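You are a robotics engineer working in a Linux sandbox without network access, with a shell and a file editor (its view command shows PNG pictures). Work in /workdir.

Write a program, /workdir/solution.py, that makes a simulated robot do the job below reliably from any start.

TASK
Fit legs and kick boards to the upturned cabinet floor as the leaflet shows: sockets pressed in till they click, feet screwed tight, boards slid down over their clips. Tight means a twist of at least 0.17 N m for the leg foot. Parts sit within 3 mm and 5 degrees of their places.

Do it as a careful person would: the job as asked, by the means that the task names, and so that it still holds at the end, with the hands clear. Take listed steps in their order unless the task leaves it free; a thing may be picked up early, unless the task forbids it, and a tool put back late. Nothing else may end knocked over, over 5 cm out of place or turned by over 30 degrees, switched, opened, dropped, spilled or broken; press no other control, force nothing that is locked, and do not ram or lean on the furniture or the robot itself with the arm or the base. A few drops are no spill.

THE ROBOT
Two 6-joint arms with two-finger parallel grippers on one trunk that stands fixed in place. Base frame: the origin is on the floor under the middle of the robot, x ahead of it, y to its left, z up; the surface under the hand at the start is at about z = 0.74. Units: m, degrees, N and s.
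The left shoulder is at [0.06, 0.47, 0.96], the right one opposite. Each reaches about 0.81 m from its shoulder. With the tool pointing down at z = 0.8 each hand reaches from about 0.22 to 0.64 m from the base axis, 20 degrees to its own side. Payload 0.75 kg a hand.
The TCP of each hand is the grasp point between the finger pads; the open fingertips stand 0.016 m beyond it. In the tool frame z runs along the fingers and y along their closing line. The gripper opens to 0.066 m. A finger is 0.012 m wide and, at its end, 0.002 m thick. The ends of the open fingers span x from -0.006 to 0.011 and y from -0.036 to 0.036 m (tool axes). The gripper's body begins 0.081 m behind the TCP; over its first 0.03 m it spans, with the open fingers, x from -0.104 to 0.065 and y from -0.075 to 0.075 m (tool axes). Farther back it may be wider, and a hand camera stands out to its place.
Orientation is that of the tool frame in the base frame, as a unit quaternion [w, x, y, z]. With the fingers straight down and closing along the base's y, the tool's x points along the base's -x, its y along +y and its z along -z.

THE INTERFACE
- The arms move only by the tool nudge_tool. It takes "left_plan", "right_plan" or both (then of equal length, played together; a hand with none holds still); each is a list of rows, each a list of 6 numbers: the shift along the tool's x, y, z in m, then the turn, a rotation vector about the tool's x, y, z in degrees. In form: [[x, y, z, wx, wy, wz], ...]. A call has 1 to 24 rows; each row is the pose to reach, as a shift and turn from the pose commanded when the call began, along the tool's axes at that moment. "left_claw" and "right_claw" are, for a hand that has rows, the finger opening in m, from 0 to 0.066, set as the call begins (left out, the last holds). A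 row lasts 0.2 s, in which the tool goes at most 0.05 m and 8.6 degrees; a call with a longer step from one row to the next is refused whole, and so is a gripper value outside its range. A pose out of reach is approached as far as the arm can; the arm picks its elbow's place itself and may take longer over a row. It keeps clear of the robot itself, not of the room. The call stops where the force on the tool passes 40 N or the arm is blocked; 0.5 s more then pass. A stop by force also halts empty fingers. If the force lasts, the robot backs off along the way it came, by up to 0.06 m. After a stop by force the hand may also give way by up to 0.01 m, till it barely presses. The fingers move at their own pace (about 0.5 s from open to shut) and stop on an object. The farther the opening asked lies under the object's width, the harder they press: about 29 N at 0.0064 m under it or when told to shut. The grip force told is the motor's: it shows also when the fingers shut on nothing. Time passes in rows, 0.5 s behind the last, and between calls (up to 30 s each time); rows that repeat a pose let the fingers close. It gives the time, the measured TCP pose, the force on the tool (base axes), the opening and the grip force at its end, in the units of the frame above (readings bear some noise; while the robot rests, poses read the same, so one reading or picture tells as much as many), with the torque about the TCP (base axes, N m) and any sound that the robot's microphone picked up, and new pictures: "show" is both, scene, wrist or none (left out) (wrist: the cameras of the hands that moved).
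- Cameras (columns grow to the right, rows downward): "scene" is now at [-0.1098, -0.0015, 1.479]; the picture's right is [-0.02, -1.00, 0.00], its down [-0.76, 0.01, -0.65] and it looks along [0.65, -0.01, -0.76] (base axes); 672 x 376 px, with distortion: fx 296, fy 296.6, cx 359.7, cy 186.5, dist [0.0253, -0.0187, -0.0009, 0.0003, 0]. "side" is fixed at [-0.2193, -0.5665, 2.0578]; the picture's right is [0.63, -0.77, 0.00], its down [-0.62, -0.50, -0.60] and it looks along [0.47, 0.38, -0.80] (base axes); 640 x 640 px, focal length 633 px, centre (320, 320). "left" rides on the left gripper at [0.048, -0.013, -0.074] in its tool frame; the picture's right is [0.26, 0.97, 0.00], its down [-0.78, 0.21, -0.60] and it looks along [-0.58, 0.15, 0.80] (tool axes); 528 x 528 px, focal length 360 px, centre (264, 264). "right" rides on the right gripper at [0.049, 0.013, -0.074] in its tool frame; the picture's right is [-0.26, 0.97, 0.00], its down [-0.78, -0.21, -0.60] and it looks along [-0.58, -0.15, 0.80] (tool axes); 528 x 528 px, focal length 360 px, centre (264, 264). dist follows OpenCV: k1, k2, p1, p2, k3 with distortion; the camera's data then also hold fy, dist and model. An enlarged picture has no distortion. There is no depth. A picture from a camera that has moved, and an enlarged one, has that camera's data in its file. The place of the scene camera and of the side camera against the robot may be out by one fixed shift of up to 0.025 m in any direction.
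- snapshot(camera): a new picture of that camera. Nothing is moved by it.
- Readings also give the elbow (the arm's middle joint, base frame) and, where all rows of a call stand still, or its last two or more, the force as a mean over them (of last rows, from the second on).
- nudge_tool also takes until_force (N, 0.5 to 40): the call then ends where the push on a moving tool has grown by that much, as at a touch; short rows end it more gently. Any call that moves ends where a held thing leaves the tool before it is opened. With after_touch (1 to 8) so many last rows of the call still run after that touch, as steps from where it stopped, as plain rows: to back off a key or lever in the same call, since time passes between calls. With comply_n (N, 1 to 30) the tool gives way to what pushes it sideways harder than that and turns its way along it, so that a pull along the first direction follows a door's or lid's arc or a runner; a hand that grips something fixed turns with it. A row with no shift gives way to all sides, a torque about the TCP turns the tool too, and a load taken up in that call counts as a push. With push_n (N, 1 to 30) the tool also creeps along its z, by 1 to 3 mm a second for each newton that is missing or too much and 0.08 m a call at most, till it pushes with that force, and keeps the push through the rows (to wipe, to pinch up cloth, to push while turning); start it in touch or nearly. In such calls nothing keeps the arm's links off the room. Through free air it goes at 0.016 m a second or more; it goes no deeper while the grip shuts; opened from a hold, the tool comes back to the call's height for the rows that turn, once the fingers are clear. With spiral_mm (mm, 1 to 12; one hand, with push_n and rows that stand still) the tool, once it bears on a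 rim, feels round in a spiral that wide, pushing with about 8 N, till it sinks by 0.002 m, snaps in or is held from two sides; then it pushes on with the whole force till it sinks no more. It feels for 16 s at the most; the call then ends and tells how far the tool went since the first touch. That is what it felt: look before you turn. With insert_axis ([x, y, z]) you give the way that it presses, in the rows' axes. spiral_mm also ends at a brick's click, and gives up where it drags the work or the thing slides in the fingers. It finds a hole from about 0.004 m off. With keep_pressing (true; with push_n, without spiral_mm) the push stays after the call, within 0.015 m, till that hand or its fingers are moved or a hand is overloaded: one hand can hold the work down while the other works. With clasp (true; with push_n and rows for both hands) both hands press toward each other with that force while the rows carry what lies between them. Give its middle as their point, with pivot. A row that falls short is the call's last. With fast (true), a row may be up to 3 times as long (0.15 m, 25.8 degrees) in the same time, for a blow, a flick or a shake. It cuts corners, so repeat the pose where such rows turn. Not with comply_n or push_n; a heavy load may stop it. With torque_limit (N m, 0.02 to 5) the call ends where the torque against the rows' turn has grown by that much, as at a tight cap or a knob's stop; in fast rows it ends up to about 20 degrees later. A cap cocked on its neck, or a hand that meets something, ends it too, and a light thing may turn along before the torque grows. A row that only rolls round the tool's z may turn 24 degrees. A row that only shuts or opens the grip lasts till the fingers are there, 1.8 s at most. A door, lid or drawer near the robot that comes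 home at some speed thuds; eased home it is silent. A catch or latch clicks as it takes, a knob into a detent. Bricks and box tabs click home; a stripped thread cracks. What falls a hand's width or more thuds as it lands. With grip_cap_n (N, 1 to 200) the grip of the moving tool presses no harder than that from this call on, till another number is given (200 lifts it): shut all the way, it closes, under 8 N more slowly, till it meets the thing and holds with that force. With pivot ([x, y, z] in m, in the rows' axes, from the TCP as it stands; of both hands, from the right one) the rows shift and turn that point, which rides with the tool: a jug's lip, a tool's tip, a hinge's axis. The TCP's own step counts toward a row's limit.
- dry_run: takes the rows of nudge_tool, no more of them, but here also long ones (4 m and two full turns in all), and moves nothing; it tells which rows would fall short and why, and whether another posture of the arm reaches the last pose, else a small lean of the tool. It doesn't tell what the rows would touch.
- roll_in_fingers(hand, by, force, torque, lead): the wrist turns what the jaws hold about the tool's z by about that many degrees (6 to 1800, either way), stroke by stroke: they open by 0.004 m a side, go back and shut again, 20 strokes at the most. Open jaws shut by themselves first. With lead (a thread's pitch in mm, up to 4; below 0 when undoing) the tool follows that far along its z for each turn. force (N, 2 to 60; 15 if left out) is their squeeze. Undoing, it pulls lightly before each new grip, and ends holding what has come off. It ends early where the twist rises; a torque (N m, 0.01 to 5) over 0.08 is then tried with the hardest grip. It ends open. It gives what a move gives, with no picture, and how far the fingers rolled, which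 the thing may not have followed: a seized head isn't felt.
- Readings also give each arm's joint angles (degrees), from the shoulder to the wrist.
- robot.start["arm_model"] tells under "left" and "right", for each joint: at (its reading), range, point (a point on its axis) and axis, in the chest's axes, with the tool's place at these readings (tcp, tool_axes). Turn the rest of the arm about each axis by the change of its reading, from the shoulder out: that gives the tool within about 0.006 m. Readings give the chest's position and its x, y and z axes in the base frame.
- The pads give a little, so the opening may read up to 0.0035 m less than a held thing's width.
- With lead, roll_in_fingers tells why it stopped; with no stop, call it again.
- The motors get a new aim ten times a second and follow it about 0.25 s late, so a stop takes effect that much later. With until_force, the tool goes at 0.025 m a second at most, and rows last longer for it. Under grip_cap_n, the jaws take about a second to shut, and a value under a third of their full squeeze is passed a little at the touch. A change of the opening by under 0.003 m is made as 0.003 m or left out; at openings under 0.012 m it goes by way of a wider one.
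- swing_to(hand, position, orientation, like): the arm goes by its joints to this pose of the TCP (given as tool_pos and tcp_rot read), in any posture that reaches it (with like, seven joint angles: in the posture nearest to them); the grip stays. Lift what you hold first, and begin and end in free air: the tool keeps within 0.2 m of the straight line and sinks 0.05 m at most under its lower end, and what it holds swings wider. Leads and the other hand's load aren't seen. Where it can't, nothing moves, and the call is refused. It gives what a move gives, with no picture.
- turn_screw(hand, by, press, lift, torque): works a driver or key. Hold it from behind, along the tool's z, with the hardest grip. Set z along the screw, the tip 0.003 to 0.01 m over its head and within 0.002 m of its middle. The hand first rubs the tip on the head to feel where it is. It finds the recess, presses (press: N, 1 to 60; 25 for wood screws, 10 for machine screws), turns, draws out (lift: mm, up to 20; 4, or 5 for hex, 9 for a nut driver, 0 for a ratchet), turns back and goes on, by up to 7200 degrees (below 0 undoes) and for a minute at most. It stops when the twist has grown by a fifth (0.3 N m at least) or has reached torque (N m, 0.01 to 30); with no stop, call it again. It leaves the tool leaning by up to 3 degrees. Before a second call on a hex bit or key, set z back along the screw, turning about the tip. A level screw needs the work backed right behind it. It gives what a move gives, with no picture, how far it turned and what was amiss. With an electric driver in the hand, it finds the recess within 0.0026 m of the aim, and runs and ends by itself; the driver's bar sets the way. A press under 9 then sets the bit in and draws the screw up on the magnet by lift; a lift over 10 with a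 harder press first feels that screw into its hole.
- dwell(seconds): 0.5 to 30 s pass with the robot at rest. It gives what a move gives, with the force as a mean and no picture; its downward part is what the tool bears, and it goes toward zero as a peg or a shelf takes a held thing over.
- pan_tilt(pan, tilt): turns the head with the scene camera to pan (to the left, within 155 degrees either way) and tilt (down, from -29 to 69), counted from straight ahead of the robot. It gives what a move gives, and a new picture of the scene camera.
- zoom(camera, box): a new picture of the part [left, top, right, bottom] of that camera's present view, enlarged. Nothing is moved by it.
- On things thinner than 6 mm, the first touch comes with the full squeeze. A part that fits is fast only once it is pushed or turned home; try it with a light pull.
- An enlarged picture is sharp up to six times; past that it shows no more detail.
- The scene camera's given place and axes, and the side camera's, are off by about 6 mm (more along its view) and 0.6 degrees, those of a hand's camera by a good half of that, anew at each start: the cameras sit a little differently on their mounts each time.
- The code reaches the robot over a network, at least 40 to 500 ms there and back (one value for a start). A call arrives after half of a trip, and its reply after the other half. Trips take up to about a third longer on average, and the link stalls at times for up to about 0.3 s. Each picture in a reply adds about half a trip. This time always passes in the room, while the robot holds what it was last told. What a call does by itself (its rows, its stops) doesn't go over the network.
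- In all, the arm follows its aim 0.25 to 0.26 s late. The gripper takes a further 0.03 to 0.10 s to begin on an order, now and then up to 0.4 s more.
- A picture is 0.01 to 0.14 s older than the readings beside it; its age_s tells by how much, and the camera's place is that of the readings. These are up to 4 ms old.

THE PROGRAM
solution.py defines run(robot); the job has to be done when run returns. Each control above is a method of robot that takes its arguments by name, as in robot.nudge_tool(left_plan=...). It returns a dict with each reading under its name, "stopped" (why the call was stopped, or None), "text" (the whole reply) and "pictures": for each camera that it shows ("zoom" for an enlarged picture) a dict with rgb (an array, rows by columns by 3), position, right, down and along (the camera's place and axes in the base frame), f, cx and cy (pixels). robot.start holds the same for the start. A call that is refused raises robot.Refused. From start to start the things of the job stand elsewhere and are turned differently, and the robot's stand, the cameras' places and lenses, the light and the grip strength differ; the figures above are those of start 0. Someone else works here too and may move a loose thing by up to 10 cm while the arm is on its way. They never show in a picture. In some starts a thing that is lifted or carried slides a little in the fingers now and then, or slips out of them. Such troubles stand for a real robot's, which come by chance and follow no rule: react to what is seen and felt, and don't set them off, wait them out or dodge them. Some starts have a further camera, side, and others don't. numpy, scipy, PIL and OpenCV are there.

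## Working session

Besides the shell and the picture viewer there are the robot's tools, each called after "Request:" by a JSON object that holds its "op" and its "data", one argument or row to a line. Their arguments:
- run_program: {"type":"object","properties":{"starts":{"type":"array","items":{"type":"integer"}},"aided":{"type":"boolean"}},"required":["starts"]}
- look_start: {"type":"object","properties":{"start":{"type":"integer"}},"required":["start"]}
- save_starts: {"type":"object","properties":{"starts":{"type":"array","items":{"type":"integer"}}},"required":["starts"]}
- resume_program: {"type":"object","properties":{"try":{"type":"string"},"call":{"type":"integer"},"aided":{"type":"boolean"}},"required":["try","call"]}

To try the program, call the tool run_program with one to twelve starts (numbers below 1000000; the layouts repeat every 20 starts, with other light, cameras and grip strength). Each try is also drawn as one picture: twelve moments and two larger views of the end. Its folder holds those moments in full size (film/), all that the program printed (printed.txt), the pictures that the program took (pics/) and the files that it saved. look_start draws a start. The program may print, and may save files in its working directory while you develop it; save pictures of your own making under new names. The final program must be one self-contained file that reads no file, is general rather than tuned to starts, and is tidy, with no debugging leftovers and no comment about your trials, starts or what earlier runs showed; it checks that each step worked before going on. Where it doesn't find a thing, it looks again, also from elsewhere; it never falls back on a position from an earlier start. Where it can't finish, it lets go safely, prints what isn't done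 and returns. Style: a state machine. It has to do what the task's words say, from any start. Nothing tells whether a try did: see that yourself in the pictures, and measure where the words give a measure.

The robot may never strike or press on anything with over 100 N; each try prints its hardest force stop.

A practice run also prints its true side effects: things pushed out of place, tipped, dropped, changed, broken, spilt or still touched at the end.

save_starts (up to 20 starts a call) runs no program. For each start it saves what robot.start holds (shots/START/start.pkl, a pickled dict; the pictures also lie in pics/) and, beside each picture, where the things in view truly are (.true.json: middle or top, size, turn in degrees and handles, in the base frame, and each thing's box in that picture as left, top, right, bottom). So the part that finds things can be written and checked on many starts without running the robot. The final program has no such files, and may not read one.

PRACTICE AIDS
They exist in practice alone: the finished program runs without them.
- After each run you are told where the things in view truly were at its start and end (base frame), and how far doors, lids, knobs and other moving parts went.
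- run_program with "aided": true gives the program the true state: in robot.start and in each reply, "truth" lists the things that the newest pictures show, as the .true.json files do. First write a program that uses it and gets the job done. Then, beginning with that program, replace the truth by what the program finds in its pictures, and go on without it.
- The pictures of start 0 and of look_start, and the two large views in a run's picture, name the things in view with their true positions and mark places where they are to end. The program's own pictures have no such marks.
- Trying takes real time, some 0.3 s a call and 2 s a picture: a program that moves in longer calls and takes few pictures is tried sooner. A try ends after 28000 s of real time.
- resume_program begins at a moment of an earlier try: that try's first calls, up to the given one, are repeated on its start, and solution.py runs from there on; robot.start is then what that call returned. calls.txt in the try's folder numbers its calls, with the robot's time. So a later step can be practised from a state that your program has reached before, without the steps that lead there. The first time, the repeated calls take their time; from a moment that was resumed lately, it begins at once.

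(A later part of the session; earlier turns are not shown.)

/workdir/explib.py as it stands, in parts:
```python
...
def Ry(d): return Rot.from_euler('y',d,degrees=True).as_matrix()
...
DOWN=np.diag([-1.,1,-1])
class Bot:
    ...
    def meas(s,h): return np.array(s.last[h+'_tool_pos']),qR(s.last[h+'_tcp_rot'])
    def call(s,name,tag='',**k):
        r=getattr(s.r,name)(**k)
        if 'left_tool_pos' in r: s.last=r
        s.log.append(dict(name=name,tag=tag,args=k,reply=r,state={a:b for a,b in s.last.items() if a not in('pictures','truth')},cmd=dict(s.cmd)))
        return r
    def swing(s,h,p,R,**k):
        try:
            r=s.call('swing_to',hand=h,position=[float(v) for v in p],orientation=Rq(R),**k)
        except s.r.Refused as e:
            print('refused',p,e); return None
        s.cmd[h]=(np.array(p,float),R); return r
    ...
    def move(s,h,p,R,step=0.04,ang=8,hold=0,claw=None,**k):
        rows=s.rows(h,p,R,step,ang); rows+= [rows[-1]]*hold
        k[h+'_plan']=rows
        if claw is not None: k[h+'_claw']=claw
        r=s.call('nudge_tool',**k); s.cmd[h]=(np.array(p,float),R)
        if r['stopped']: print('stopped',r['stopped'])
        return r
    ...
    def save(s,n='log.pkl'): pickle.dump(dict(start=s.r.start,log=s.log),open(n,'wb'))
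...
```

Request:
{"op": "run_program", "data": {
  "starts": [0,20,8]
}}

```text
start 0: the program ran to its end; ended at 133 s after 146 calls; force stops 0; side effects: none; picture: runs/004_start0/film.png
truly, at the start (base frame, m): leg post middle [0.671, 0.342, 0.78], turned -5.0 degrees; leg post middle [0.285, 0.141, 0.78], turned -83.0 degrees; leg post middle [0.472, 0.499, 0.78], turned 76.0 degrees; leg post middle [0.61, 0.279, 0.78], turned -123.0 degrees; kick board clip middle [0.569, 0.416, 0.747], turned 128.0 degrees; kick board clip middle [0.427, 0.42, 0.747], turned 111.0 degrees; kick board clip middle [0.307, 0.559, 0.747], turned 176.0 degrees; kick board clip middle [0.756, 0.391, 0.747], turned -66.0 degrees; long kick board middle [0.731, -0.405, 0.785], turned 83.0 degrees; short kick board middle [0.308, -0.344, 0.785], turned 101.0 degrees; corner trim middle [0.658, -0.416, 0.785], turned -128.0 degrees; leg socket middle [0.335, 0.252, 0.76], turned -94.0 degrees; leg socket middle [0.309, 0.366, 0.76], turned -83.0 degrees; leg socket middle [0.671, 0.05, 0.76], turned -35.0 degrees; leg socket middle [0.501, 0.255, 0.76], turned -158.0 degrees; leg foot middle [0.563, -0.42, 0.759], turned -98.0 degrees
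truly, at the end (base frame, m): leg post middle [0.671, 0.342, 0.78], turned -5.0 degrees; leg post middle [0.285, 0.141, 0.78], turned -83.0 degrees; leg post middle [0.472, 0.499, 0.78], turned 76.0 degrees; leg post middle [0.61, 0.279, 0.78], turned -123.0 degrees; kick board clip middle [0.569, 0.416, 0.747], turned 128.0 degrees; kick board clip middle [0.427, 0.42, 0.747], turned 111.0 degrees; kick board clip middle [0.307, 0.559, 0.747], turned 176.0 degrees; kick board clip middle [0.756, 0.391, 0.747], turned -66.0 degrees; long kick board middle [0.731, -0.405, 0.785], turned 83.0 degrees; short kick board middle [0.308, -0.344, 0.785], turned 101.0 degrees; corner trim middle [0.658, -0.416, 0.785], turned -128.0 degrees; leg socket middle [0.335, 0.252, 0.76], turned -94.0 degrees; leg socket middle [0.309, 0.366, 0.76], turned -83.0 degrees; leg socket middle [0.671, 0.05, 0.76], turned -35.0 degrees; leg socket middle [0.501, 0.255, 0.76], turned -158.0 degrees; leg foot middle [0.563, -0.42, 0.759], turned -98.0 degrees

start 20: the program ran to its end; ended at 188 s after 146 calls; force stops 0; side effects: none; picture: runs/004_start20/film.png
truly, at the start (base frame, m): leg post middle [0.671, 0.342, 0.78], turned -5.0 degrees; leg post middle [0.285, 0.141, 0.78], turned -83.0 degrees; leg post middle [0.472, 0.499, 0.78], turned 76.0 degrees; leg post middle [0.61, 0.279, 0.78], turned -123.0 degrees; kick board clip middle [0.569, 0.416, 0.747], turned 128.0 degrees; kick board clip middle [0.427, 0.42, 0.747], turned 111.0 degrees; kick board clip middle [0.307, 0.559, 0.747], turned 176.0 degrees; kick board clip middle [0.756, 0.391, 0.747], turned -66.0 degrees; long kick board middle [0.731, -0.405, 0.785], turned 83.0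 degrees; short kick board middle [0.308, -0.344, 0.785], turned 101.0 degrees; corner trim middle [0.658, -0.416, 0.785], turned -128.0 degrees; leg socket middle [0.335, 0.252, 0.76], turned -94.0 degrees; leg socket middle [0.309, 0.366, 0.76], turned -83.0 degrees; leg socket middle [0.671, 0.05, 0.76], turned -35.0 degrees; leg socket middle [0.501, 0.255, 0.76], turned -158.0 degrees; leg foot middle [0.563, -0.42, 0.759], turned -98.0 degrees
truly, at the end (base frame, m): leg post middle [0.671, 0.342, 0.78], turned -5.0 degrees; leg post middle [0.285, 0.141, 0.78], turned -83.0 degrees; leg post middle [0.472, 0.499, 0.78], turned 76.0 degrees; leg post middle [0.61, 0.279, 0.78], turned -123.0 degrees; kick board clip middle [0.569, 0.416, 0.747], turned 128.0 degrees; kick board clip middle [0.427, 0.42, 0.747], turned 111.0 degrees; kick board clip middle [0.307, 0.559, 0.747], turned 176.0 degrees; kick board clip middle [0.756, 0.391, 0.747], turned -66.0 degrees; long kick board middle [0.731, -0.405, 0.785], turned 83.0 degrees; short kick board middle [0.308, -0.344, 0.785], turned 101.0 degrees; corner trim middle [0.658, -0.416, 0.785], turned -128.0 degrees; leg socket middle [0.335, 0.252, 0.76], turned -94.0 degrees; leg socket middle [0.309, 0.366, 0.76], turned -83.0 degrees; leg socket middle [0.671, 0.05, 0.76], turned -35.0 degrees; leg socket middle [0.501, 0.255, 0.76], turned -158.0 degrees; leg foot middle [0.563, -0.42, 0.759], turned -98.0 degrees

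start 8: the program ran to its end; ended at 164 s after 146 calls; force stops 0; side effects: none; picture: runs/004_start8/film.png
truly, at the start (base frame, m): leg post middle [0.485, 0.361, 0.78], turned 39.0 degrees; leg post middle [0.68, 0.135, 0.78], turned -173.0 degrees; leg post middle [0.487, 0.541, 0.78], turned 15.0 degrees; leg post middle [0.692, 0.2, 0.78], turned -77.0 degrees; kick board clip middle [0.482, 0.304, 0.747], turned 94.0 degrees; kick board clip middle [0.361, 0.376, 0.747], turned 34.0 degrees; kick board clip middle [0.628, 0.462, 0.747], turned -167.0 degrees; kick board clip middle [0.388, 0.497, 0.747], turned 40.0 degrees; long kick board middle [0.479, -0.307, 0.793], turned 6.0 degrees; short kick board middle [0.526, -0.471, 0.785], turned -177.0 degrees; corner trim middle [0.666, -0.357, 0.785], turned -148.0 degrees; leg socket middle [0.493, 0.204, 0.76], turned 77.0 degrees; leg socket middle [0.662, 0.314, 0.76], turned 148.0 degrees; leg socket middle [0.592, 0.203, 0.76], turned 178.0 degrees; leg socket middle [0.362, 0.206, 0.76], turned 39.0 degrees; leg foot middle [0.314, -0.212, 0.759], turned 22.0 degrees
truly, at the end (base frame, m): leg post middle [0.485, 0.361, 0.78], turned 39.0 degrees; leg post middle [0.68, 0.135, 0.78], turned -173.0 degrees; leg post middle [0.487, 0.541, 0.78], turned 15.0 degrees; leg post middle [0.692, 0.2, 0.78], turned -77.0 degrees; kick board clip middle [0.482, 0.304, 0.747], turned 94.0 degrees; kick board clip middle [0.361, 0.376, 0.747], turned 34.0 degrees; kick board clip middle [0.628, 0.462, 0.747], turned -167.0 degrees; kick board clip middle [0.388, 0.497, 0.747], turned 40.0 degrees; long kick board middle [0.479, -0.307, 0.793], turned 6.0 degrees; short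 kick board middle [0.526, -0.471, 0.785], turned -177.0 degrees; corner trim middle [0.666, -0.357, 0.785], turned -148.0 degrees; leg socket middle [0.493, 0.204, 0.76], turned 77.0 degrees; leg socket middle [0.662, 0.314, 0.76], turned 148.0 degrees; leg socket middle [0.592, 0.203, 0.76], turned 178.0 degrees; leg socket middle [0.362, 0.206, 0.76], turned 39.0 degrees; leg foot middle [0.314, -0.212, 0.759], turned 22.0 degrees
```

```bash
ls /workdir/runs
```

```text
002_start0
003_start0
004_start0
004_start20
004_start8
```

```bash
cd /workdir; cat > cal0.py <<'EOF'
import pickle, numpy as np, cv2, itertools
from scipy.spatial.transform import Rotation as Rot
from scipy.optimize import least_squares
np.set_printoptions(precision=4,suppress=True,linewidth=160)
def camRT(p): return np.array([p['right'],p['down'],p['along']]).T,np.array(p['position'])
def blobs(p):
    g=cv2.GaussianBlur(p['rgb'][...,0].astype(np.float32),(0,0),.6)
    bg=cv2.morphologyEx(g,cv2.MORPH_CLOSE,cv2.getStructuringElement(cv2.MORPH_ELLIPSE,(25,25)))
    r=g/np.maximum(bg,1)
    n,l,st,ce=cv2.connectedComponentsWithStats((r<.68).astype(np.uint8))
    out=[]
    for i in range(1,n):
        x,y,w,h,a=st[i]
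        if a<8 or a>400 or a<.55*w*h or x<4 or y<4 or x+w>g.shape[1]-4 or y+h>g.shape[0]-4: continue
        m=(l[y-4:y+h+4,x-4:x+w+4]==i).astype(np.uint8); d=cv2.dilate(m,np.ones((5,5),np.uint8))>0; ring=(cv2.dilate(m,np.ones((9,9),np.uint8))>0)&~d
        G=g[y-4:y+h+4,x-4:x+w+4]; b=np.median(G[ring])
        if G[ring].min()<.85*b: continue
        rgb=p['rgb'][y-4:y+h+4,x-4:x+w+4][ring].mean(0)
        if rgb[2]>.72*rgb[0]: continue
        W=np.clip((.95*b-G)/(.45*b),0,1)*d
        yy,xx=np.mgrid[y-4:y+h+4,x-4:x+w+4]
        out.append([(W*xx).sum()/W.sum()+.5,(W*yy).sum()/W.sum()+.5,W.sum()])
    return np.array(out).reshape(-1,3)
def pattern(a=.03,bx=.125,by=.16):
    return np.array([[sx*bx/2+ux*a/2,sy*by/2+uy*a/2,0] for sx in(-1,1) for sy in(-1,1) for ux in(-1,1) for uy in(-1,1)])
def match(p,C):
    B=blobs(p); R,t=camRT(p)
    if len(B)<8: return None
    n=np.c_[(B[:,0]-p['cx'])/p['f'],(B[:,1]-p['cy'])/p['f'],np.ones(len(B))]
    d=n@R.T; W=(t+d*((.758-t[2])/d[:,2])[:,None])[:,:2]
    M=pattern()[:,:2]; best=None
    for i in range(len(W)):
        for k in range(16):
            if np.linalg.norm(W[i]-M[k]-C)>.06: continue
            for yaw in(-12,-6,0,6,12):
                Rr=Rot.from_euler('z',yaw,degrees=True).as_matrix()[:2,:2]
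                P=(M-M[k])@Rr.T+W[i]
                for it,th in enumerate((.012,.009,.006)):
                    D=np.linalg.norm(P[:,None]-W[None],axis=2); j=D.argmin(1); ok=D.min(1)<th
                    if ok.sum()<4: break
                    A=np.linalg.lstsq(np.c_[M[ok],np.ones(ok.sum())],W[j[ok]],rcond=None)[0]; P=np.c_[M,np.ones(16)]@A
                else:
                    if best is None or ok.sum()>best[0]: best=(ok.sum(),np.where(ok)[0],j[ok])
    if best is None or best[0]<10: return None
    return best[1],n[best[2],:2],B[best[2],2]
if __name__=='__main__':
  out={}
  for s,C in((0,[.464,.057]),(20,[.464,.057]),(8,[.47,.0])):
    L=pickle.load(open(f'runs/004_start{s}/log.pkl','rb'))['log']; V=[]
    for l in L:
        if l['tag']!='cal': continue
        h=l['args']['camera']; p=l['reply']['pictures'][h]; m=match(p,np.array(C))
        if m is None: continue
        V.append(dict(h=h,idx=m[0],n=m[1],area=m[2],cam=camRT(p),state=l['state'],cmd=l['cmd'][h]))
    print(s,len(V),[len(v['idx']) for v in V]); out[s]=V
  pickle.dump(out,open('tmp/cal.pkl','wb'))
EOF
python3 cal0.py; cat > cal1.py <<'EOF'
from cal0 import *
D=pickle.load(open('tmp/cal.pkl','rb'))
def pnp(M,v):
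    R,t=v['cam']; rv=Rot.from_matrix(R.T).as_rotvec(); tv=R.T@(np.array([.465,.04,.758])-t)
    ok,rv,tv=cv2.solvePnP(M[v['idx']],v['n'].astype(float),np.eye(3),None,rv.reshape(3,1).copy(),tv.reshape(3,1).copy(),True)
    Rm=cv2.Rodrigues(rv)[0]; X=M[v['idx']]@Rm.T+tv.ravel()
    return Rm.T,-Rm.T@tv.ravel(),((X[:,:2]/X[:,2:]-v['n'])*360).ravel()
if __name__=='__main__':
  for s,V in D.items():
    f=lambda x:np.concatenate([pnp(pattern(x[0],x[1],.16),v)[2] for v in V])
    r=least_squares(f,[.03,.125],loss='soft_l1',f_scale=.2,diff_step=1e-4); print(s,r.x,np.std(r.fun),np.median(abs(r.fun)))
EOF
python3 cal1.py
```

```text
0 65 [16, 16, 16, 16, 16, 16, 16, 16, 16, 16, 16, 16, 16, 16, 10, 10, 16, 16, 16, 16, 16, 16, 11, 16, 16, 16, 16, 16, 16, 16, 16, 16, 16, 16, 16, 16, 16, 16, 16, 16, 16, 16, 16, 16, 16, 16, 16, 16, 16, 16, 16, 16, 16, 16, 16, 16, 16, 16, 16, 16, 16, 16, 16, 16, 16]
20 67 [16, 16, 16, 16, 16, 10, 16, 16, 16, 16, 16, 16, 16, 16, 16, 16, 12, 12, 16, 16, 16, 16, 16, 16, 16, 16, 16, 11, 16, 16, 16, 16, 16, 16, 16, 16, 16, 16, 16, 16, 16, 16, 16, 16, 16, 16, 16, 16, 11, 16, 16, 16, 16, 16, 16, 16, 16, 16, 16, 16, 16, 16, 16, 16, 16, 16, 16]
8 59 [16, 16, 12, 16, 16, 10, 16, 16, 16, 16, 16, 16, 16, 16, 16, 16, 16, 16, 16, 16, 16, 14, 16, 16, 16, 16, 16, 13, 16, 16, 16, 16, 16, 16, 16, 16, 16, 16, 10, 16, 16, 16, 16, 16, 16, 16, 16, 16, 14, 16, 16, 16, 16, 16, 16, 16, 16, 16, 16]
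0 [0.0302 0.1227] 15.429939058082228 5.593563058242341
20 [0.0303 0.123 ] 14.873104786349883 4.962729418036805
8 [0.0301 0.1226] 11.458232938707573 3.3948611935994903/workdir/cal0.py:22: RuntimeWarning: invalid value encountered in scalar divide
  out.append([(W*xx).sum()/W.sum()+.5,(W*yy).sum()/W.sum()+.5,W.sum()])
```

```bash
cd /workdir; python3 - <<'EOF'
from cal1 import *
V=D[0]
for v in V[:30]:
    R,t,r=pnp(pattern(.03,.1225),v); print(len(v['idx']),round(np.std(r),2),np.round(t,3),v['cam'][1]-[.465,.04,.758])
EOF
```

```text
16 17.12 [-0.312  0.    -0.009] [-0.1002 -0.0065  0.28  ]
16 11.08 [-0.004  0.374 -0.002] [-0.1022  0.1785  0.1767]
16 18.54 [ 0.004  0.313 -0.005] [-0.0257  0.2595  0.1839]
16 18.09 [ 0.005  0.315 -0.005] [-0.0291  0.2599  0.1864]
16 14.63 [ 0.003  0.354 -0.005] [-0.1035  0.1953  0.2376]
16 12.25 [-0.013 -0.371 -0.003] [-0.1082 -0.0052  0.2824]
16 12.26 [ 0.003  0.359 -0.003] [0.0237 0.1714 0.2199]
16 17.19 [-0.308  0.012 -0.008] [-0.2262  0.1053  0.1916]
16 11.88 [-0.01  -0.368 -0.001] [-0.1495 -0.0328  0.2214]
16 26.07 [-0.253  0.035 -0.009] [-0.1853  0.0753  0.1705]
16 22.25 [-0.27   0.031 -0.007] [-0.1832  0.0754  0.1712]
16 14.97 [-0.331  0.04   0.003] [-0.0644  0.1234  0.2436]
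16 17.62 [-0.305  0.005 -0.008] [-0.1916  0.0952  0.2181]
16 16.77 [-0.012  0.314 -0.002] [-0.0498  0.073   0.2159]
10 0.06 [-0.197 -0.082  0.2  ] [-0.1976 -0.0818  0.2038]
10 0.06 [-0.199 -0.079  0.2  ] [-0.201  -0.0786  0.2042]
16 13.89 [-0.334  0.032  0.001] [-0.0413  0.0687  0.3098]
16 16.02 [ 0.008  0.321 -0.003] [-0.0342  0.1012  0.2122]
16 16.21 [ 0.011  0.32  -0.003] [-0.0237  0.0679  0.2398]
16 11.56 [-0.004  0.369 -0.002] [-0.1355  0.1033  0.1906]
16 11.34 [-0.003  0.371 -0.001] [-0.1371  0.1054  0.1902]
16 13.82 [ 0.007  0.342 -0.003] [-0.0462  0.0842  0.2521]
11 0.07 [-0.151 -0.088  0.203] [-0.1509 -0.0891  0.2056]
16 31.52 [-0.238  0.012 -0.012] [-0.1482  0.0187  0.183 ]
16 20.42 [-0.284  0.002 -0.008] [-0.1892  0.0911  0.1919]
16 20.2 [-0.286  0.001 -0.008] [-0.1888  0.097   0.1899]
16 9.5 [-0.002  0.397 -0.001] [-0.0601  0.1481  0.255 ]
16 9.95 [-0.007 -0.401 -0.003] [-0.1391 -0.0652  0.298 ]
16 12.49 [-0.004  0.355 -0.002] [-0.0592  0.1872  0.1657]
16 12.46 [-0.002  0.355 -0.002] [-0.0604  0.1872  0.1653]
```

```bash
cd /workdir; python3 - <<'EOF'
s=open('cal0.py').read()
s=s.replace("if ok.sum()<4: break","if len(set(j[ok]))<7 or len(set(j[ok]))<ok.sum(): break")
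s=s.replace("        yy,xx=np.mgrid","        if W.sum()<3: continue\n        yy,xx=np.mgrid")
s=s.replace("(.012,.009,.006)","(.012,.008,.005)").replace("(-12,-6,0,6,12)","(-12,-9,-6,-3,0,3,6,9,12)")
open('cal0.py','w').write(s)
EOF
python3 cal0.py; python3 cal1.py
```

```text
0 60 [15, 11, 12, 11, 13, 13, 12, 11, 12, 12, 12, 12, 10, 10, 10, 11, 10, 10, 12, 12, 11, 12, 13, 11, 11, 12, 16, 11, 16, 15, 14, 16, 12, 13, 13, 16, 13, 12, 15, 15, 14, 12, 12, 16, 15, 12, 11, 14, 13, 14, 14, 14, 11, 16, 16, 11, 16, 11, 12, 11]
20 58 [15, 12, 12, 12, 14, 14, 11, 12, 11, 12, 11, 12, 13, 10, 12, 11, 11, 12, 13, 13, 11, 13, 11, 11, 14, 16, 11, 16, 15, 14, 16, 11, 13, 13, 16, 13, 11, 15, 14, 15, 12, 16, 15, 10, 11, 14, 11, 11, 14, 14, 11, 16, 16, 11, 16, 11, 11, 12]
8 57 [14, 13, 12, 11, 12, 10, 10, 11, 12, 16, 16, 12, 11, 15, 15, 14, 15, 14, 14, 10, 13, 11, 12, 11, 15, 13, 15, 13, 10, 16, 16, 16, 12, 16, 12, 12, 15, 16, 15, 14, 14, 10, 10, 14, 16, 16, 14, 14, 16, 16, 12, 12, 10, 10, 16, 10, 10]
0 [0.0301 0.1224] 0.5279715401533704 0.023322552840238098
20 [0.0301 0.1223] 0.48694726580258096 0.023609618104912244
8 [0.0301 0.1224] 0.9706521167499255 0.024118048597387143
```

```bash
cd /workdir; cat > cal2.py <<'EOF'
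from cal1 import *
M=pattern(.032,.13,.17)
def rv(v): return Rot.from_rotvec(v).as_matrix()
def qR(q): return Rot.from_quat([q[1],q[2],q[3],q[0]]).as_matrix()
def Ax(i,a):
    v=np.zeros(3); v[i]=a; return rv(v)
def fk(h,q,base=np.zeros(3)):
    sg=1 if h=='left' else -1
    p=np.array([.06,.47*sg,.96])+base; R=Ax(2,-sg*q[0]); P=[p];A=[-sg*R[:,2]]
    R=R@Ax(1,q[1]); P.append(p); A.append(R[:,1])
    p=p+R@[.06,0,.3]; R=R@Ax(1,q[2]-np.pi/2); P.append(p); A.append(R[:,1])
    p=p+R@[.3,0,0]; R=R@Ax(0,-sg*q[3]); P.append(p); A.append(-sg*R[:,0])
    R=R@Ax(1,q[4]); P.append(p); A.append(R[:,1])
    R=R@Ax(0,-sg*q[5]); P.append(p); A.append(-sg*R[:,0])
    p=p+R@[.1997,0,0]
    return p,R@np.array([[0,0,1],[0,1,0],[-1,0,0.]]),np.array(P),np.array(A)
def Q(st,h): return np.radians(np.array(st[h+'_joint angles'])[[0,1,3,4,5,6]])
def views(s,h):
    out=[]
    for v in D[s]:
        if v['h']!=h: continue
        R,t,r=pnp(M,v)
        if np.std(r)>.12: continue
        out.append(dict(v,R=R,t=t,q=Q(v['state'],h),p=np.array(v['state'][h+'_tool_pos']),Rt=qR(v['state'][h+'_tcp_rot'])))
    return out
if __name__=='__main__':
  for h in('left','right'):
    V=views(0,h); print(len(V))
    for v in V[:8]:
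        p,R,_,_=fk(h,v['q']); print(np.degrees(v['q']),(p-v['p'])*1e3,Rot.from_matrix(R@v['Rt'].T).as_rotvec(degrees=True))
    print('cam in tool',np.mean([v['Rt'].T@(v['cam'][1]-v['p']) for v in V],0),np.mean([v['Rt'].T@v['cam'][0] for v in V],0))
    for v in V[:12]:
        print(v['cam'][1]-v['t'],Rot.from_matrix(v['R']@v['cam'][0].T).as_rotvec(degrees=True))
EOF
python3 cal2.py
```

```text
23
[49.3 37.5 52.2  3.9 80.9 50.8] [ 0.0588 -0.5536  0.0893] [-0.0646  0.0439 -0.0459]
[ 36.1  16.1 106.8  32.2  40.9 -63.2] [ 0.3104 -0.1526  0.1571] [ 0.0392  0.001  -0.0458]
[  20.8   19.2  100.3   37.4   58.  -103.1] [ 0.8321 -0.1167 -0.153 ] [ 0.1016 -0.1039 -0.0239]
[ 39.3   8.3 104.6  13.1  49.3 -61.3] [ 0.1047  0.0356 -0.4516] [ 0.0729  0.0137 -0.1268]
[50.1 32.7 60.1  1.2 76.3 62.5] [ 0.7603 -0.3234 -0.1708] [-0.0762 -0.0253 -0.1222]
[ 60.2   6.4 117.8 -22.8  27.   41.4] [ 0.041  -0.4533  0.2779] [-0.0576 -0.0057  0.0815]
[58.3 42.  53.8 -6.2 77.5 39.3] [ 0.1658 -0.2211 -0.0229] [0.0284 0.0377 0.1086]
[ 58.9  18.2 104.6 -21.7  32.7  28.4] [ 0.3677 -0.516  -0.2536] [0.0293 0.0298 0.1096]
cam in tool [ 0.0494 -0.0125 -0.0732] [[ 0.2569 -0.7749 -0.5775]
 [ 0.9664  0.2067  0.1527]
 [ 0.001  -0.5973  0.802 ]]
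[0.4742 0.044  0.7449] [-3.6394  4.1997  4.0191]
[0.4783 0.0456 0.7486] [-3.8774  3.6144  6.7285]
[0.4788 0.0439 0.7491] [-4.1393  2.8865  6.4278]
[0.4821 0.0457 0.7517] [-4.473   3.8465  5.7879]
[0.474  0.0442 0.7455] [-3.833   4.1406  4.1741]
[0.4786 0.0455 0.749 ] [-3.5031  4.6955  6.6394]
[0.4758 0.0463 0.7471] [-3.3951  4.258   4.517 ]
[0.4793 0.0454 0.7502] [-3.5727  4.3163  6.4326]
[0.4798 0.0446 0.7507] [-3.6651  4.4562  6.4254]
[0.4817 0.0446 0.7543] [-4.1392  3.6344  5.2158]
[0.4783 0.0468 0.7483] [-3.6947  4.2797  5.9505]
[0.4786 0.0456 0.7497] [-4.0206  3.8382  4.8187]
35
[ 62.9  23.9  95.9 -25.9  32.3  58.4] [-0.162   0.6751 -0.4116] [0.0022 0.0756 0.1291]
[ 42.2  40.8  50.1   8.   88.4 -56.3] [ 0.8464 -0.1841 -0.4615] [-0.0698 -0.0237  0.1151]
[ 41.8  24.5  85.4  18.2  57.  -22.6] [-0.0656  0.0989 -0.2316] [-0.0834  0.0178  0.0362]
[ 56.1  42.9  35.5  -7.8 102.  -11.7] [ 0.1444  0.4563 -0.3818] [-0.0037  0.0153  0.0962]
[ 56.1  42.9  35.6  -6.4 102.6 -10.2] [-0.0625  0.4884 -0.143 ] [-0.0737 -0.1062  0.0653]
[55.2 46.7 37.8  0.7 89.1 33.3] [ 0.8154  0.0533 -0.6078] [-0.0867  0.0125  0.0947]
[ 54.4  36.4  57.4  -5.3  82.1 -33.1] [-0.3008  0.4332 -0.3643] [-0.0838 -0.0135  0.0661]
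[ 46.3  11.2 109.8  11.   30.8 -17. ] [ 0.342   0.1953 -0.2649] [-0.0583  0.013   0.1073]
cam in tool [ 0.0485  0.0124 -0.0737] [[-0.2552 -0.7767 -0.5759]
 [ 0.9669 -0.2048 -0.1523]
 [ 0.0003 -0.5957  0.8032]]
[0.4763 0.0558 0.7523] [-0.362   1.8338 -2.3366]
[0.4797 0.0541 0.7521] [ 0.3621  2.1654 -1.0279]
[0.4783 0.0532 0.7506] [ 0.4576  2.3908 -1.1077]
[0.4778 0.0526 0.7524] [ 0.0618  2.1653 -0.8982]
[0.4776 0.0527 0.7522] [-0.0048  2.0284 -0.9051]
[0.4757 0.0536 0.7481] [-0.1703  2.1096 -0.7571]
[0.4798 0.0535 0.7523] [ 0.0399  2.189  -1.344 ]
[0.4793 0.0535 0.7518] [ 0.26    2.4265 -1.4141]
[0.4764 0.0532 0.751 ] [ 0.1275  2.298  -1.3212]
[0.4756 0.0539 0.7504] [ 0.0495  2.3004 -1.3419]
[0.4767 0.0534 0.7525] [-0.2457  2.1105 -1.5866]
[0.4794 0.0536 0.7515] [ 0.498   2.3509 -1.3982]
```

```bash
cd /workdir; cat > cal3.py <<'EOF'
from cal2 import *
def ik_ref(h,q,p,R):
    q=q.copy()
    for i in range(3):
        p0,R0,P,A=fk(h,q); J=np.r_[np.cross(A,p0-P).T,A.T]
        q+=np.linalg.solve(J.T@J+1e-7*np.eye(6),J.T@np.r_[p-p0,Rot.from_matrix(R@R0.T).as_rotvec()])
    return q
def torque(h,q):
    p,R,P,A=fk(h,q); g=np.array([0,0,-9.81]); t=np.zeros(6)
    for m,c,n in((.8,(P[1]*.3+P[2]*.7),2),(.7,(P[2]+P[3])/2,3),(.9,P[3]+R[:,2]*.11+R[:,0]*.01,6)):
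        t[:n]+=np.sum(np.cross(c-P[:n],m*g)*A[:n],1)
    return t
def prep(s):
    V={h:views(s,h) for h in('left','right')}
    for h in V:
        for v in V[h]:
            v['q']=ik_ref(h,v['q'],v['p'],v['Rt']); v['tau']=torque(h,v['q'])
            v['qc']=ik_ref(h,v['q'],*v['cmd'])
            v['Rc']=v['Rt'].T@v['cam'][0]; v['tc']=v['Rt'].T@(v['cam'][1]-v['p'])
        Rc=Rot.from_matrix([v['Rc'] for v in V[h]]).mean().as_matrix(); tc=np.mean([v['tc'] for v in V[h]],0)
        for v in V[h]: v['Rc']=Rc; v['tc']=tc
    return V
def fit(V,feat,nf,sig,show=True):
    def res(x,raw=False):
        Rf=Ax(2,x[3]); tf=x[:3]; out=[]; pri=[]
        for k,h in enumerate(V):
            y=x[4+k*(12+nf):4+(k+1)*(12+nf)]
            pri.append(y/np.r_[[.06]*6,[.006]*3,[.004]*3,sig]*.2)
            for v in V[h]:
                p,R,_,_=fk(h,v['q']+y[:6]+feat(v,y[12:]))
                Rc=R@v['Rc']@rv(y[6:9]); tc=p+R@(v['tc']+y[9:12])
                Ro=Rf@v['R']; to=Rf@v['t']+tf
                out.append(np.r_[(to-tc)*1e3,Rot.from_matrix(Ro@Rc.T).as_rotvec(degrees=True)*3])
        if raw: return np.array(out)/[1,1,1,3,3,3]
        return np.r_[np.ravel(out),np.ravel(pri)]
    x=np.r_[.475,.05,.758,0,np.zeros(2*(12+nf))]
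    r=least_squares(res,x,x_scale=.01); x=r.x; e=res(x,True)
    print('floor',x[:3],np.degrees(x[3]),'rms',e.std(0))
    if show:
      for k,h in enumerate(V):
        y=x[4+k*(12+nf):4+(k+1)*(12+nf)]; print(' ',h,np.round(np.degrees(y[:6]),2),np.round(np.degrees(y[6:9]),2),np.round(y[9:12]*1e3,1),np.round(np.degrees(y[12:]),2))
    return x,e
if __name__=='__main__':
  for s in(0,20,8):
    V=prep(s)
    fit(V,lambda v,y:0,0,[])
    fit(V,lambda v,y:y*v['tau'],6,[.02]*6)
    fit(V,lambda v,y:y[:6]*v['tau']+y[6:]*np.tanh((v['qc']-v['q'])/.001),12,[.02]*12)
EOF
python3 cal3.py
```

```text
floor [0.48   0.0477 0.7574] -0.3272589675360056 rms [0.4182 0.2583 0.5321 0.1106 0.13   0.1043]
  left [-1.89 -0.44  0.49  5.37 -0.27  1.79] [-0.01 -0.14 -0.13] [-1.4  1.3 -5.6] []
  right [-1.09 -0.18  0.26  1.66  1.36  0.36] [-0.06  0.17  0.12] [-1.5  1.2 -4.5] []
floor [0.4794 0.048  0.758 ] -0.3053725573367641 rms [0.4261 0.2452 0.5084 0.1023 0.1328 0.104 ]
  left [-1.87 -0.82  0.08  5.35 -0.26  1.85] [ 0.01 -0.14 -0.13] [-1.2  1.2 -5.6] [0.   0.03 0.15 0.03 0.11 1.3 ]
  right [-1.03 -0.28  0.29  1.66  1.37  0.4 ] [-0.05  0.15  0.11] [-1.6  1.3 -4.8] [-0.    0.01 -0.   -0.01  0.04  0.05]
floor [0.4793 0.048  0.758 ] -0.3045074375409168 rms [0.4346 0.2462 0.4899 0.1002 0.127  0.098 ]
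  left [-1.87 -0.74  0.29  5.37 -0.28  1.83] [ 0.01 -0.13 -0.13] [-1.2  1.2 -5.6] [ 0.    0.03  0.08 -0.01  0.15  0.72 -0.    0.07 -0.06 -0.05 -0.03 -0.04]
  right [-1.02 -0.25  0.27  1.66  1.38  0.4 ] [-0.07  0.15  0.1 ] [-1.6  1.3 -4.7] [-0.    0.01  0.01 -0.05  0.05  0.18 -0.    0.04  0.   -0.04 -0.01 -0.03]
floor [0.4795 0.0479 0.7573] -0.2774696488624569 rms [0.4039 0.3927 0.4182 0.1207 0.1195 0.1519]
  left [-1.85 -0.56  0.77  5.33 -0.43  2.34] [-0.15 -0.36 -0.3 ] [ 4.1 -0.5 -3.1] []
  right [-1.07 -0.2   0.26  1.61  1.4   0.35] [-0.3   0.25  0.19] [-2.1 -0.3  0.7] []
floor [0.4787 0.048  0.7585] -0.28178712089688834 rms [0.4215 0.3688 0.3837 0.1157 0.1182 0.1488]
  left [-1.79 -1.05  0.66  5.33 -0.36  2.4 ] [-0.12 -0.34 -0.29] [ 4.2 -0.6 -3.3] [-0.    0.04  0.05 -0.11 -0.06 -0.95]
  right [-1.   -0.53  0.45  1.62  1.44  0.42] [-0.28  0.22  0.17] [-2.2 -0.2  0.3] [-0.    0.02 -0.03 -0.03 -0.11  0.59]
floor [0.4788 0.0479 0.7585] -0.28693180185271594 rms [0.4329 0.3488 0.3762 0.0943 0.1162 0.1287]
  left [-1.79 -0.69  0.8   5.32 -0.36  2.43] [-0.08 -0.33 -0.28] [ 4.3 -0.5 -3.3] [ 0.    0.04  0.   -0.07 -0.02 -0.07  0.    0.36 -0.01  0.08  0.01  0.08]
  right [-1.01 -0.5   0.49  1.62  1.43  0.39] [-0.27  0.22  0.16] [-2.2 -0.2  0.3] [-0.    0.02 -0.04  0.12 -0.1   0.95  0.    0.03 -0.    0.1   0.02  0.07]
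floor [0.53   0.0045 0.7585] 0.6152225706854066 rms [0.5749 0.4126 0.4106 0.1045 0.1288 0.1103]
  left [ 1.11 -0.03  0.13 -3.85 -0.01 -0.7 ] [0.05 0.09 0.1 ] [-2.5 -3.1  0.5] []
  right [ 1.58  0.26 -0.63 -2.52 -1.6   1.03] [-0.29 -0.26 -0.19] [ 5.9  2.7 -0.4] []
floor [0.5309 0.0047 0.757 ] 0.6285613705536819 rms [0.5673 0.3957 0.3613 0.1077 0.1246 0.104 ]
  left [ 1.02  0.33  0.65 -3.84 -0.1  -0.76] [0.03 0.09 0.11] [-2.5 -2.9  0.9] [ 0.   -0.02 -0.15  0.02 -0.36 -1.48]
  right [ 1.52  0.77 -0.51 -2.53 -1.62  0.97] [-0.37 -0.22 -0.16] [5.8 2.6 0.3] [ 0.   -0.04 -0.07  0.28  0.3   0.15]
floor [0.5311 0.0048 0.7568] 0.630557238179661 rms [0.5467 0.3636 0.3597 0.0991 0.117  0.0918]
  left [ 1.    0.58  0.66 -3.84 -0.13 -0.78] [0.03 0.1  0.11] [-2.6 -2.8  1. ] [ 0.   -0.02 -0.14  0.08 -0.26 -0.3   0.01  0.28  0.01  0.03  0.03  0.07]
  right [ 1.52  0.64 -0.77 -2.51 -1.62  0.93] [-0.33 -0.23 -0.17] [5.9 2.5 0.3] [ 0.   -0.02 -0.    0.29  0.22 -0.01 -0.01 -0.05  0.08  0.05  0.04  0.04]
```

```bash
cd /workdir; cat > cal4.py <<'EOF'
from cal3 import *
for s in(0,8):
    V=prep(s)
    x,e=fit(V,lambda v,y:y[:6]*np.sin(v['q'])+y[6:]*np.cos(v['q']),12,[.01]*12)
    x,e=fit(V,lambda v,y:y[:6]*np.tanh(v['tau']/.02),6,[.01]*6)
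    x,e=fit(V,lambda v,y:0,0,[],False)
    if s==0:
      vs=V['left']+V['right']
      for v,r in list(zip(vs,e))[:40]:
        h=v['h']; p,R,P,A=fk(h,v['q']); c=p+R@v['tc']; J=np.r_[np.cross(A,c-P).T,A.T]
        dq=np.degrees(np.linalg.solve(J,np.r_[r[:3]*1e-3,np.radians(r[3:])]))
        print(np.round(np.degrees(v['q'])),np.round(r,2),np.round(dq,2),np.round(np.degrees(v['qc']-v['q']),2))
EOF
python3 cal4.py
```

```text
floor [0.4772 0.0486 0.7597] -0.22949171332690332 rms [0.3394 0.2382 0.4787 0.0948 0.1092 0.096 ]
  left [-1.72 -2.17  0.93  5.78  0.03  2.12] [-0.03 -0.11 -0.11] [-1.3  0.8 -5.7] [ 0.14  0.28  0.11 -0.26 -0.52 -0.05 -0.2   1.09  0.61 -0.45  0.28 -0.15]
  right [-0.65 -0.01  0.39  1.64  1.27  0.55] [-0.06  0.11  0.08] [-1.6  1.6 -5.6] [-0.17 -0.36  0.01 -0.05  0.05 -0.04 -0.12 -0.31  0.26  0.05  0.23 -0.15]
floor [0.48   0.0476 0.7573] -0.33202674914250824 rms [0.4149 0.2602 0.5324 0.108  0.1307 0.1036]
  left [-1.89 -0.42  0.47  5.36 -0.29  1.79] [-0.01 -0.15 -0.14] [-1.3  1.3 -5.5] [ 0.   -0.01  0.01  0.    0.03  0.06]
  right [-1.09 -0.18  0.26  1.66  1.36  0.37] [-0.07  0.17  0.12] [-1.5  1.2 -4.4] [-0.   -0.    0.01  0.02  0.01  0.01]
floor [0.48   0.0477 0.7574] -0.3272589675360056 rms [0.4182 0.2583 0.5321 0.1106 0.13   0.1043]
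[49. 37. 52.  4. 81. 51.] [-0.02  0.05 -0.16  0.18  0.12 -0.03] [ 0.    0.13 -0.2  -0.03  0.29 -0.01] [-0.09 -0.42 -1.19  0.43 -0.13  0.16]
[ 36.  16. 107.  32.  41. -63.] [ 0.17 -0.04  0.24 -0.02  0.15  0.03] [-0.05  0.05 -0.12  0.03  0.19  0.06] [-0.19 -1.72 -0.07 -0.09 -0.22  0.2 ]
[  21.   19.  100.   38.   58. -103.] [ 0.67 -0.05 -0.54  0.08  0.26  0.04] [-0.03  0.25 -0.29 -0.09  0.24  0.21] [-0.41 -1.7  -0.05  0.43 -0.05 -0.29]
[ 39.   8. 105.  13.  49. -61.] [ 0.45  0.26 -0.55 -0.23  0.05 -0.22] [-0.15  0.02  0.08  0.44 -0.11 -0.6 ] [ 0.37 -1.52 -0.12 -0.37 -0.31  0.52]
[50. 33. 60.  1. 76. 63.] [ 0.4   0.18 -0.13  0.02  0.08 -0.14] [-0.06  0.1  -0.14  0.09  0.11 -0.21] [ 0.36 -0.43 -1.14 -0.11  0.14  0.4 ]
[ 60.   6. 118. -23.  27.  41.] [ 0.33  0.11  1.08 -0.22  0.2   0.09] [-0.16 -0.13 -0.05  0.67 -0.   -0.52] [ 0.44 -1.47  0.05 -0.73 -0.37  0.44]
[58. 42. 54. -6. 77. 39.] [-0.72  0.24 -0.28  0.14 -0.14  0.09] [ 0.1  -0.14  0.29 -0.22 -0.08  0.22] [-0.45 -0.23 -1.56  0.11  0.53 -0.18]
[ 59.  18. 105. -22.  33.  28.] [-0.35 -0.28  0.44 -0.1   0.03 -0.04] [ 0.04 -0.06  0.    0.12 -0.03 -0.07] [ 0.42 -1.67  0.02 -0.26 -0.41 -0.39]
[ 59.  18. 105. -26.  33.  31.] [-0.31  0.58  0.24 -0.23  0.14 -0.17] [-0.09 -0.18  0.23  0.42 -0.32 -0.43] [ 0.31 -0.45 -1.03  0.08  0.23 -0.04]
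[ 47.  27.  76.  -3.  70. -52.] [-0.46  0.48 -0.86 -0.23 -0.24  0.03] [ 0.   -0.24  0.54 -0.04 -0.63  0.08] [-0.27 -0.29 -1.32  0.31  0.39 -0.43]
[ 55.  11. 105.  -8.  43.  29.] [ 0.5   0.17  0.53  0.05 -0.02 -0.27] [-0.06  0.01 -0.13  0.13  0.11 -0.44] [ 0.31 -1.46 -0.36  0.07  0.07  0.1 ]
[ 45.  40.  58.   4.  74. -25.] [-1.09 -0.19 -0.54  0.04 -0.19  0.03] [ 0.14 -0.21  0.47 -0.18 -0.38  0.17] [-0.24 -0.38 -1.32  0.23  0.29 -0.53]
[ 52.  42.  41. -12. 100. -74.] [-0.91  0.81 -0.57 -0.12 -0.41  0.01] [ 0.08 -0.73  1.46 -0.21 -1.04  0.28] [-0.35 -0.8  -0.49 -0.03  0.05 -0.65]
[ 48.  21.  96.  12.  44. -22.] [-0.09  0.01  0.11  0.03 -0.04 -0.04] [ 0.02 -0.02  0.01 -0.06  0.01  0.02] [ 0.01 -1.84  0.05 -0.27 -0.47  0.94]
[ 48.  21.  96.  10.  45. -21.] [-0.38  0.26  0.   -0.07 -0.02 -0.06] [ 0.01 -0.1   0.16  0.09 -0.11 -0.12] [ 0.31 -1.66 -0.51  0.15 -0.15 -0.23]
[ 58.  33.  76. -17.  62.  38.] [ 0.04 -0.26  0.18  0.04 -0.05 -0.  ] [ 0.03  0.04 -0.11 -0.06  0.09  0.02] [-0.29 -2.2   0.12  0.04 -0.36 -0.63]
[ 53.  13. 108.  -3.  35.  30.] [ 0.78  0.24  0.99  0.08  0.13 -0.18] [-0.14  0.02 -0.25  0.35  0.36 -0.58] [-0.45 -1.74  0.02  0.69 -0.27 -0.8 ]
[ 53.  13. 109.  -4.  34.  29.] [ 0.41  0.16  0.67 -0.06  0.11 -0.08] [-0.11 -0.03 -0.09  0.37  0.13 -0.43] [-0.3  -1.58  0.01 -0.51 -0.42 -0.04]
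[ 40.  24.  78.  10.  70. -48.] [-0.1   0.41 -0.62 -0.08 -0.14  0.02] [-0.02 -0.12  0.3  -0.01 -0.33 -0.06] [-0.35 -0.63 -0.78  0.45 -0.11 -0.83]
[58. 39. 46. -6. 86. 82.] [-0.2   0.27  0.08  0.06  0.09 -0.02] [-0.01 -0.03  0.04  0.05  0.09 -0.03] [ 0.31 -0.7  -0.69 -0.02 -0.33  0.49]
[ 33.  25.  75.  15.  78. -57.] [ 0.35 -0.12 -0.29  0.12 -0.02  0.02] [ 0.02  0.11 -0.11 -0.11  0.03  0.07] [-0.43 -1.95 -0.05  0.53 -0.12 -0.56]
[ 33.  20. 103.  33.  40. -81.] [ 0.29 -0.09  0.16 -0.03  0.24 -0.14] [-0.07  0.1  -0.2   0.1   0.38 -0.1 ] [ 0.33 -1.74 -0.13  0.31  0.03 -0.38]
[ 34.  20. 103.  33.  40. -83.] [ 0.24 -0.21 -0.13 -0.06  0.15  0.12] [-0.03  0.09 -0.12  0.08  0.1   0.1 ] [ 0.4  -1.62 -0.32 -0.2   0.27  0.16]
[ 63.  24.  96. -26.  32.  59.] [-0.22 -0.25  0.96 -0.04  0.17  0.  ] [-0.03 -0.11 -0.04  0.43  0.19 -0.38] [-0.07 -0.36 -1.03 -0.33 -0.27  0.45]
[ 42.  41.  50.   8.  88. -56.] [-0.04 -0.22 -0.27  0.02 -0.2  -0.  ] [ 0.01 -0.16  0.32 -0.12 -0.32 -0.02] [-0.24 -0.7  -0.64  0.45 -0.26 -0.57]
[ 42.  24.  85.  18.  57. -23.] [ 0.3   0.22  0.23 -0.1   0.01 -0.  ] [ 0.01  0.08 -0.18 -0.11  0.16  0.11] [-0.25 -2.05  0.15  0.49 -0.41  0.09]
[ 56.  43.  36.  -8. 102. -12.] [-0.11 -0.17 -0.42  0.1  -0.15  0.03] [ 0.02 -0.28  0.57 -0.06 -0.45  0.04] [ 0.17 -0.41 -1.22 -0.25  0.21  0.25]
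[ 56.  43.  36.  -6. 103. -10.] [-0.53 -0.28 -0.36 -0.04 -0.26  0.02] [ 0.09 -0.37  0.74 -0.23 -0.47  0.08] [-0.17 -1.81 -0.08 -0.05  0.06  0.58]
[55. 46. 38.  1. 89. 33.] [ 0.22  0.22  1.89 -0.24 -0.08  0.21] [ 0.05  0.4  -1.13 -0.18  0.88 -0.17] [-0.25 -0.83 -0.26  0.19 -0.02  0.38]
[ 54.  36.  58.  -5.  82. -33.] [-0.55 -0.12 -0.21  0.02 -0.23  0.04] [ 0.09 -0.2   0.38 -0.19 -0.33  0.09] [-0.14 -2.19  0.01 -0.27 -0.22 -0.35]
[ 46.  11. 110.  11.  31. -17.] [ 0.67  0.16  0.54 -0.02  0.12  0.23] [-0.09  0.09 -0.25  0.33  0.32 -0.51] [-0.35 -1.49 -0.23  0.46 -0.05 -0.23]
[52. 30. 71. -0. 63. 35.] [ 0.32  0.47  0.2  -0.11  0.05  0.09] [ 0.01  0.18 -0.35 -0.01  0.28 -0.08] [ 0.24 -0.31 -1.4  -0.27  0.36  0.5 ]
[53. 30. 71. -1. 62. 37.] [ 0.84  0.    0.72 -0.05  0.08  0.02] [-0.09  0.12 -0.35  0.08  0.31 -0.13] [ 0.17 -0.81  0.06 -0.08 -0.47  0.26]
[ 73.  41.  55. -24.  77.  61.] [-0.51 -0.31  0.32  0.14  0.13  0.14] [-0.   -0.19  0.29  0.17 -0.23 -0.07] [-0.11 -0.5  -0.96 -0.76  0.07  0.34]
[ 42.  22.  91.  14.  49. -30.] [ 0.02  0.12 -0.02 -0.1  -0.03 -0.08] [ 0.04  0.03 -0.05 -0.18  0.03  0.21] [-0.1  -1.8  -0.14  0.11 -0.08 -0.17]
[ 23.  19. 107.  52.  54. -90.] [ 0.54 -0.23  0.06 -0.17  0.12  0.03] [-0.03  0.11 -0.21 -0.29  0.16  0.28] [-0.05 -1.8  -0.    0.46 -0.08 -0.09]
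[ 26.  35.  77.  35.  68. -89.] [-0.34  0.09 -0.42  0.09  0.14 -0.09] [-0.01  0.02  0.08  0.16 -0.02  0.01] [ 0.31 -0.47 -1.   -0.21  0.02  0.34]
[ 27.  35.  78.  33.  67. -89.] [ 0.24  0.1  -0.1   0.06  0.18  0.02] [-0.04  0.12 -0.18  0.1   0.22  0.02] [ 0.24 -1.37  0.27  0.19 -0.31 -0.4 ]
[ 78.  39.  72. 137. -61. -79.] [-0.09 -0.07  0.46  0.06 -0.05 -0.05] [ 0.02 -0.07  0.05 -0.06 -0.02  0.11] [ 0.22 -0.52 -0.87 -0.22 -0.26  0.33]
[ 82.  42.  64. 139. -76. -81.] [ 0.11 -0.54  0.5   0.16 -0.04 -0.06] [-0.01 -0.22  0.32 -0.06  0.17  0.21] [-0.03 -0.5  -1.03 -0.15 -0.27 -0.25]
floor [0.5328 0.0043 0.7549] 0.5655395269330903 rms [0.374  0.3317 0.3776 0.1146 0.1227 0.0983]
  left [ 1.11  0.86 -0.24 -3.95 -0.57 -0.94] [0.04 0.08 0.1 ] [-2.4 -2.5  1.3] [-0.29 -0.1   0.15  0.    0.5   0.02  0.01 -0.35 -0.41  0.13 -0.25 -0.03]
  right [ 2.19  0.6  -0.66 -2.37 -1.55  0.98] [-0.36 -0.19 -0.14] [6.  2.4 0.4] [-0.82 -0.08 -0.22 -0.03 -0.19  0.08 -0.33  0.25 -0.23 -0.18 -0.15 -0.16]
floor [0.53   0.0045 0.7585] 0.6165390847084166 rms [0.5651 0.4012 0.4133 0.1031 0.1297 0.1073]
  left [ 1.1  -0.03  0.13 -3.85  0.   -0.72] [0.05 0.09 0.1 ] [-2.5 -3.   0.6] [ 0.   -0.    0.    0.01 -0.02 -0.11]
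  right [ 1.58  0.26 -0.64 -2.52 -1.63  1.02] [-0.28 -0.26 -0.19] [ 5.9  2.7 -0.3] [ 0.    0.01 -0.02 -0.01  0.07  0.03]
floor [0.53   0.0045 0.7585] 0.6152225706854066 rms [0.5749 0.4126 0.4106 0.1045 0.1288 0.1103]
```

```bash
cd /workdir
cat > exp3.py <<'EOF'
def run(robot):
    b=Bot(robot); rng=np.random.default_rng(1); h='left'
    b.swing('right',[0.3,-0.45,1.05],DOWN)
    R=Ry(-25)@DOWN; p=np.array([.5,.12,.9])
    def show(t):
        q,Rm=b.meas(h); pc,Rc=b.cmd[h]; r=b.last
        print(t,r['time_s'],'cmd',np.round((pc-p)*1e3,1),'meas',np.round((q-p)*1e3,1),'rot',np.round(Rot.from_matrix(Rm@R.T).as_rotvec(degrees=True),2),r[h+'_ft_force'])
    b.swing(h,p,R); show('swing')
    b.move(h,p,R); show('zero')
    b.move(h,p,R,hold=5); show('hold')
    b.move(h,p,R,hold=20); show('hold20')
    b.call('dwell',seconds=3); show('dwell')
    for ax in range(3):
        for d in(1,2,3,4,3,2,1,0):
            b.move(h,p+np.eye(3)[ax]*d*1e-3,R); show('step')
    for i in range(6):
        b.move(h,p+rng.uniform(-.04,.04,3),R); b.move(h,p,R); show('back')
        b.move(h,p,R,hold=4); show('  hold')
    for i in range(6):
        b.move(h,p+rng.uniform(-.04,.04,3),R); b.move(h,p,R)
        rows=[]
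        for k,a in enumerate((6,6,4.5,4.5,3.4,3.4,2.5,2.5,1.7,1.7,1,1,.5,.5)):
            s=(-1)**k*a; rows.append(list(np.r_[R.T@np.array([.6,.6,1])*s*1e-3,0,0,0]))
        rows.append([0]*6)
        b.call('nudge_tool',left_plan=rows); show('dither')
    print(b.last['text'])
    b.move(h,p+[0,0,.03],R); b.move(h,p,R,step=.003); show('slow')
    b.move(h,p+[0,0,.03],R); b.move(h,p,R,until_force=10); show('until'); print(b.last['text'][:300])
    b.save()
EOF
cat explib.py exp3.py > solution.py
```

```text
(no output)
```

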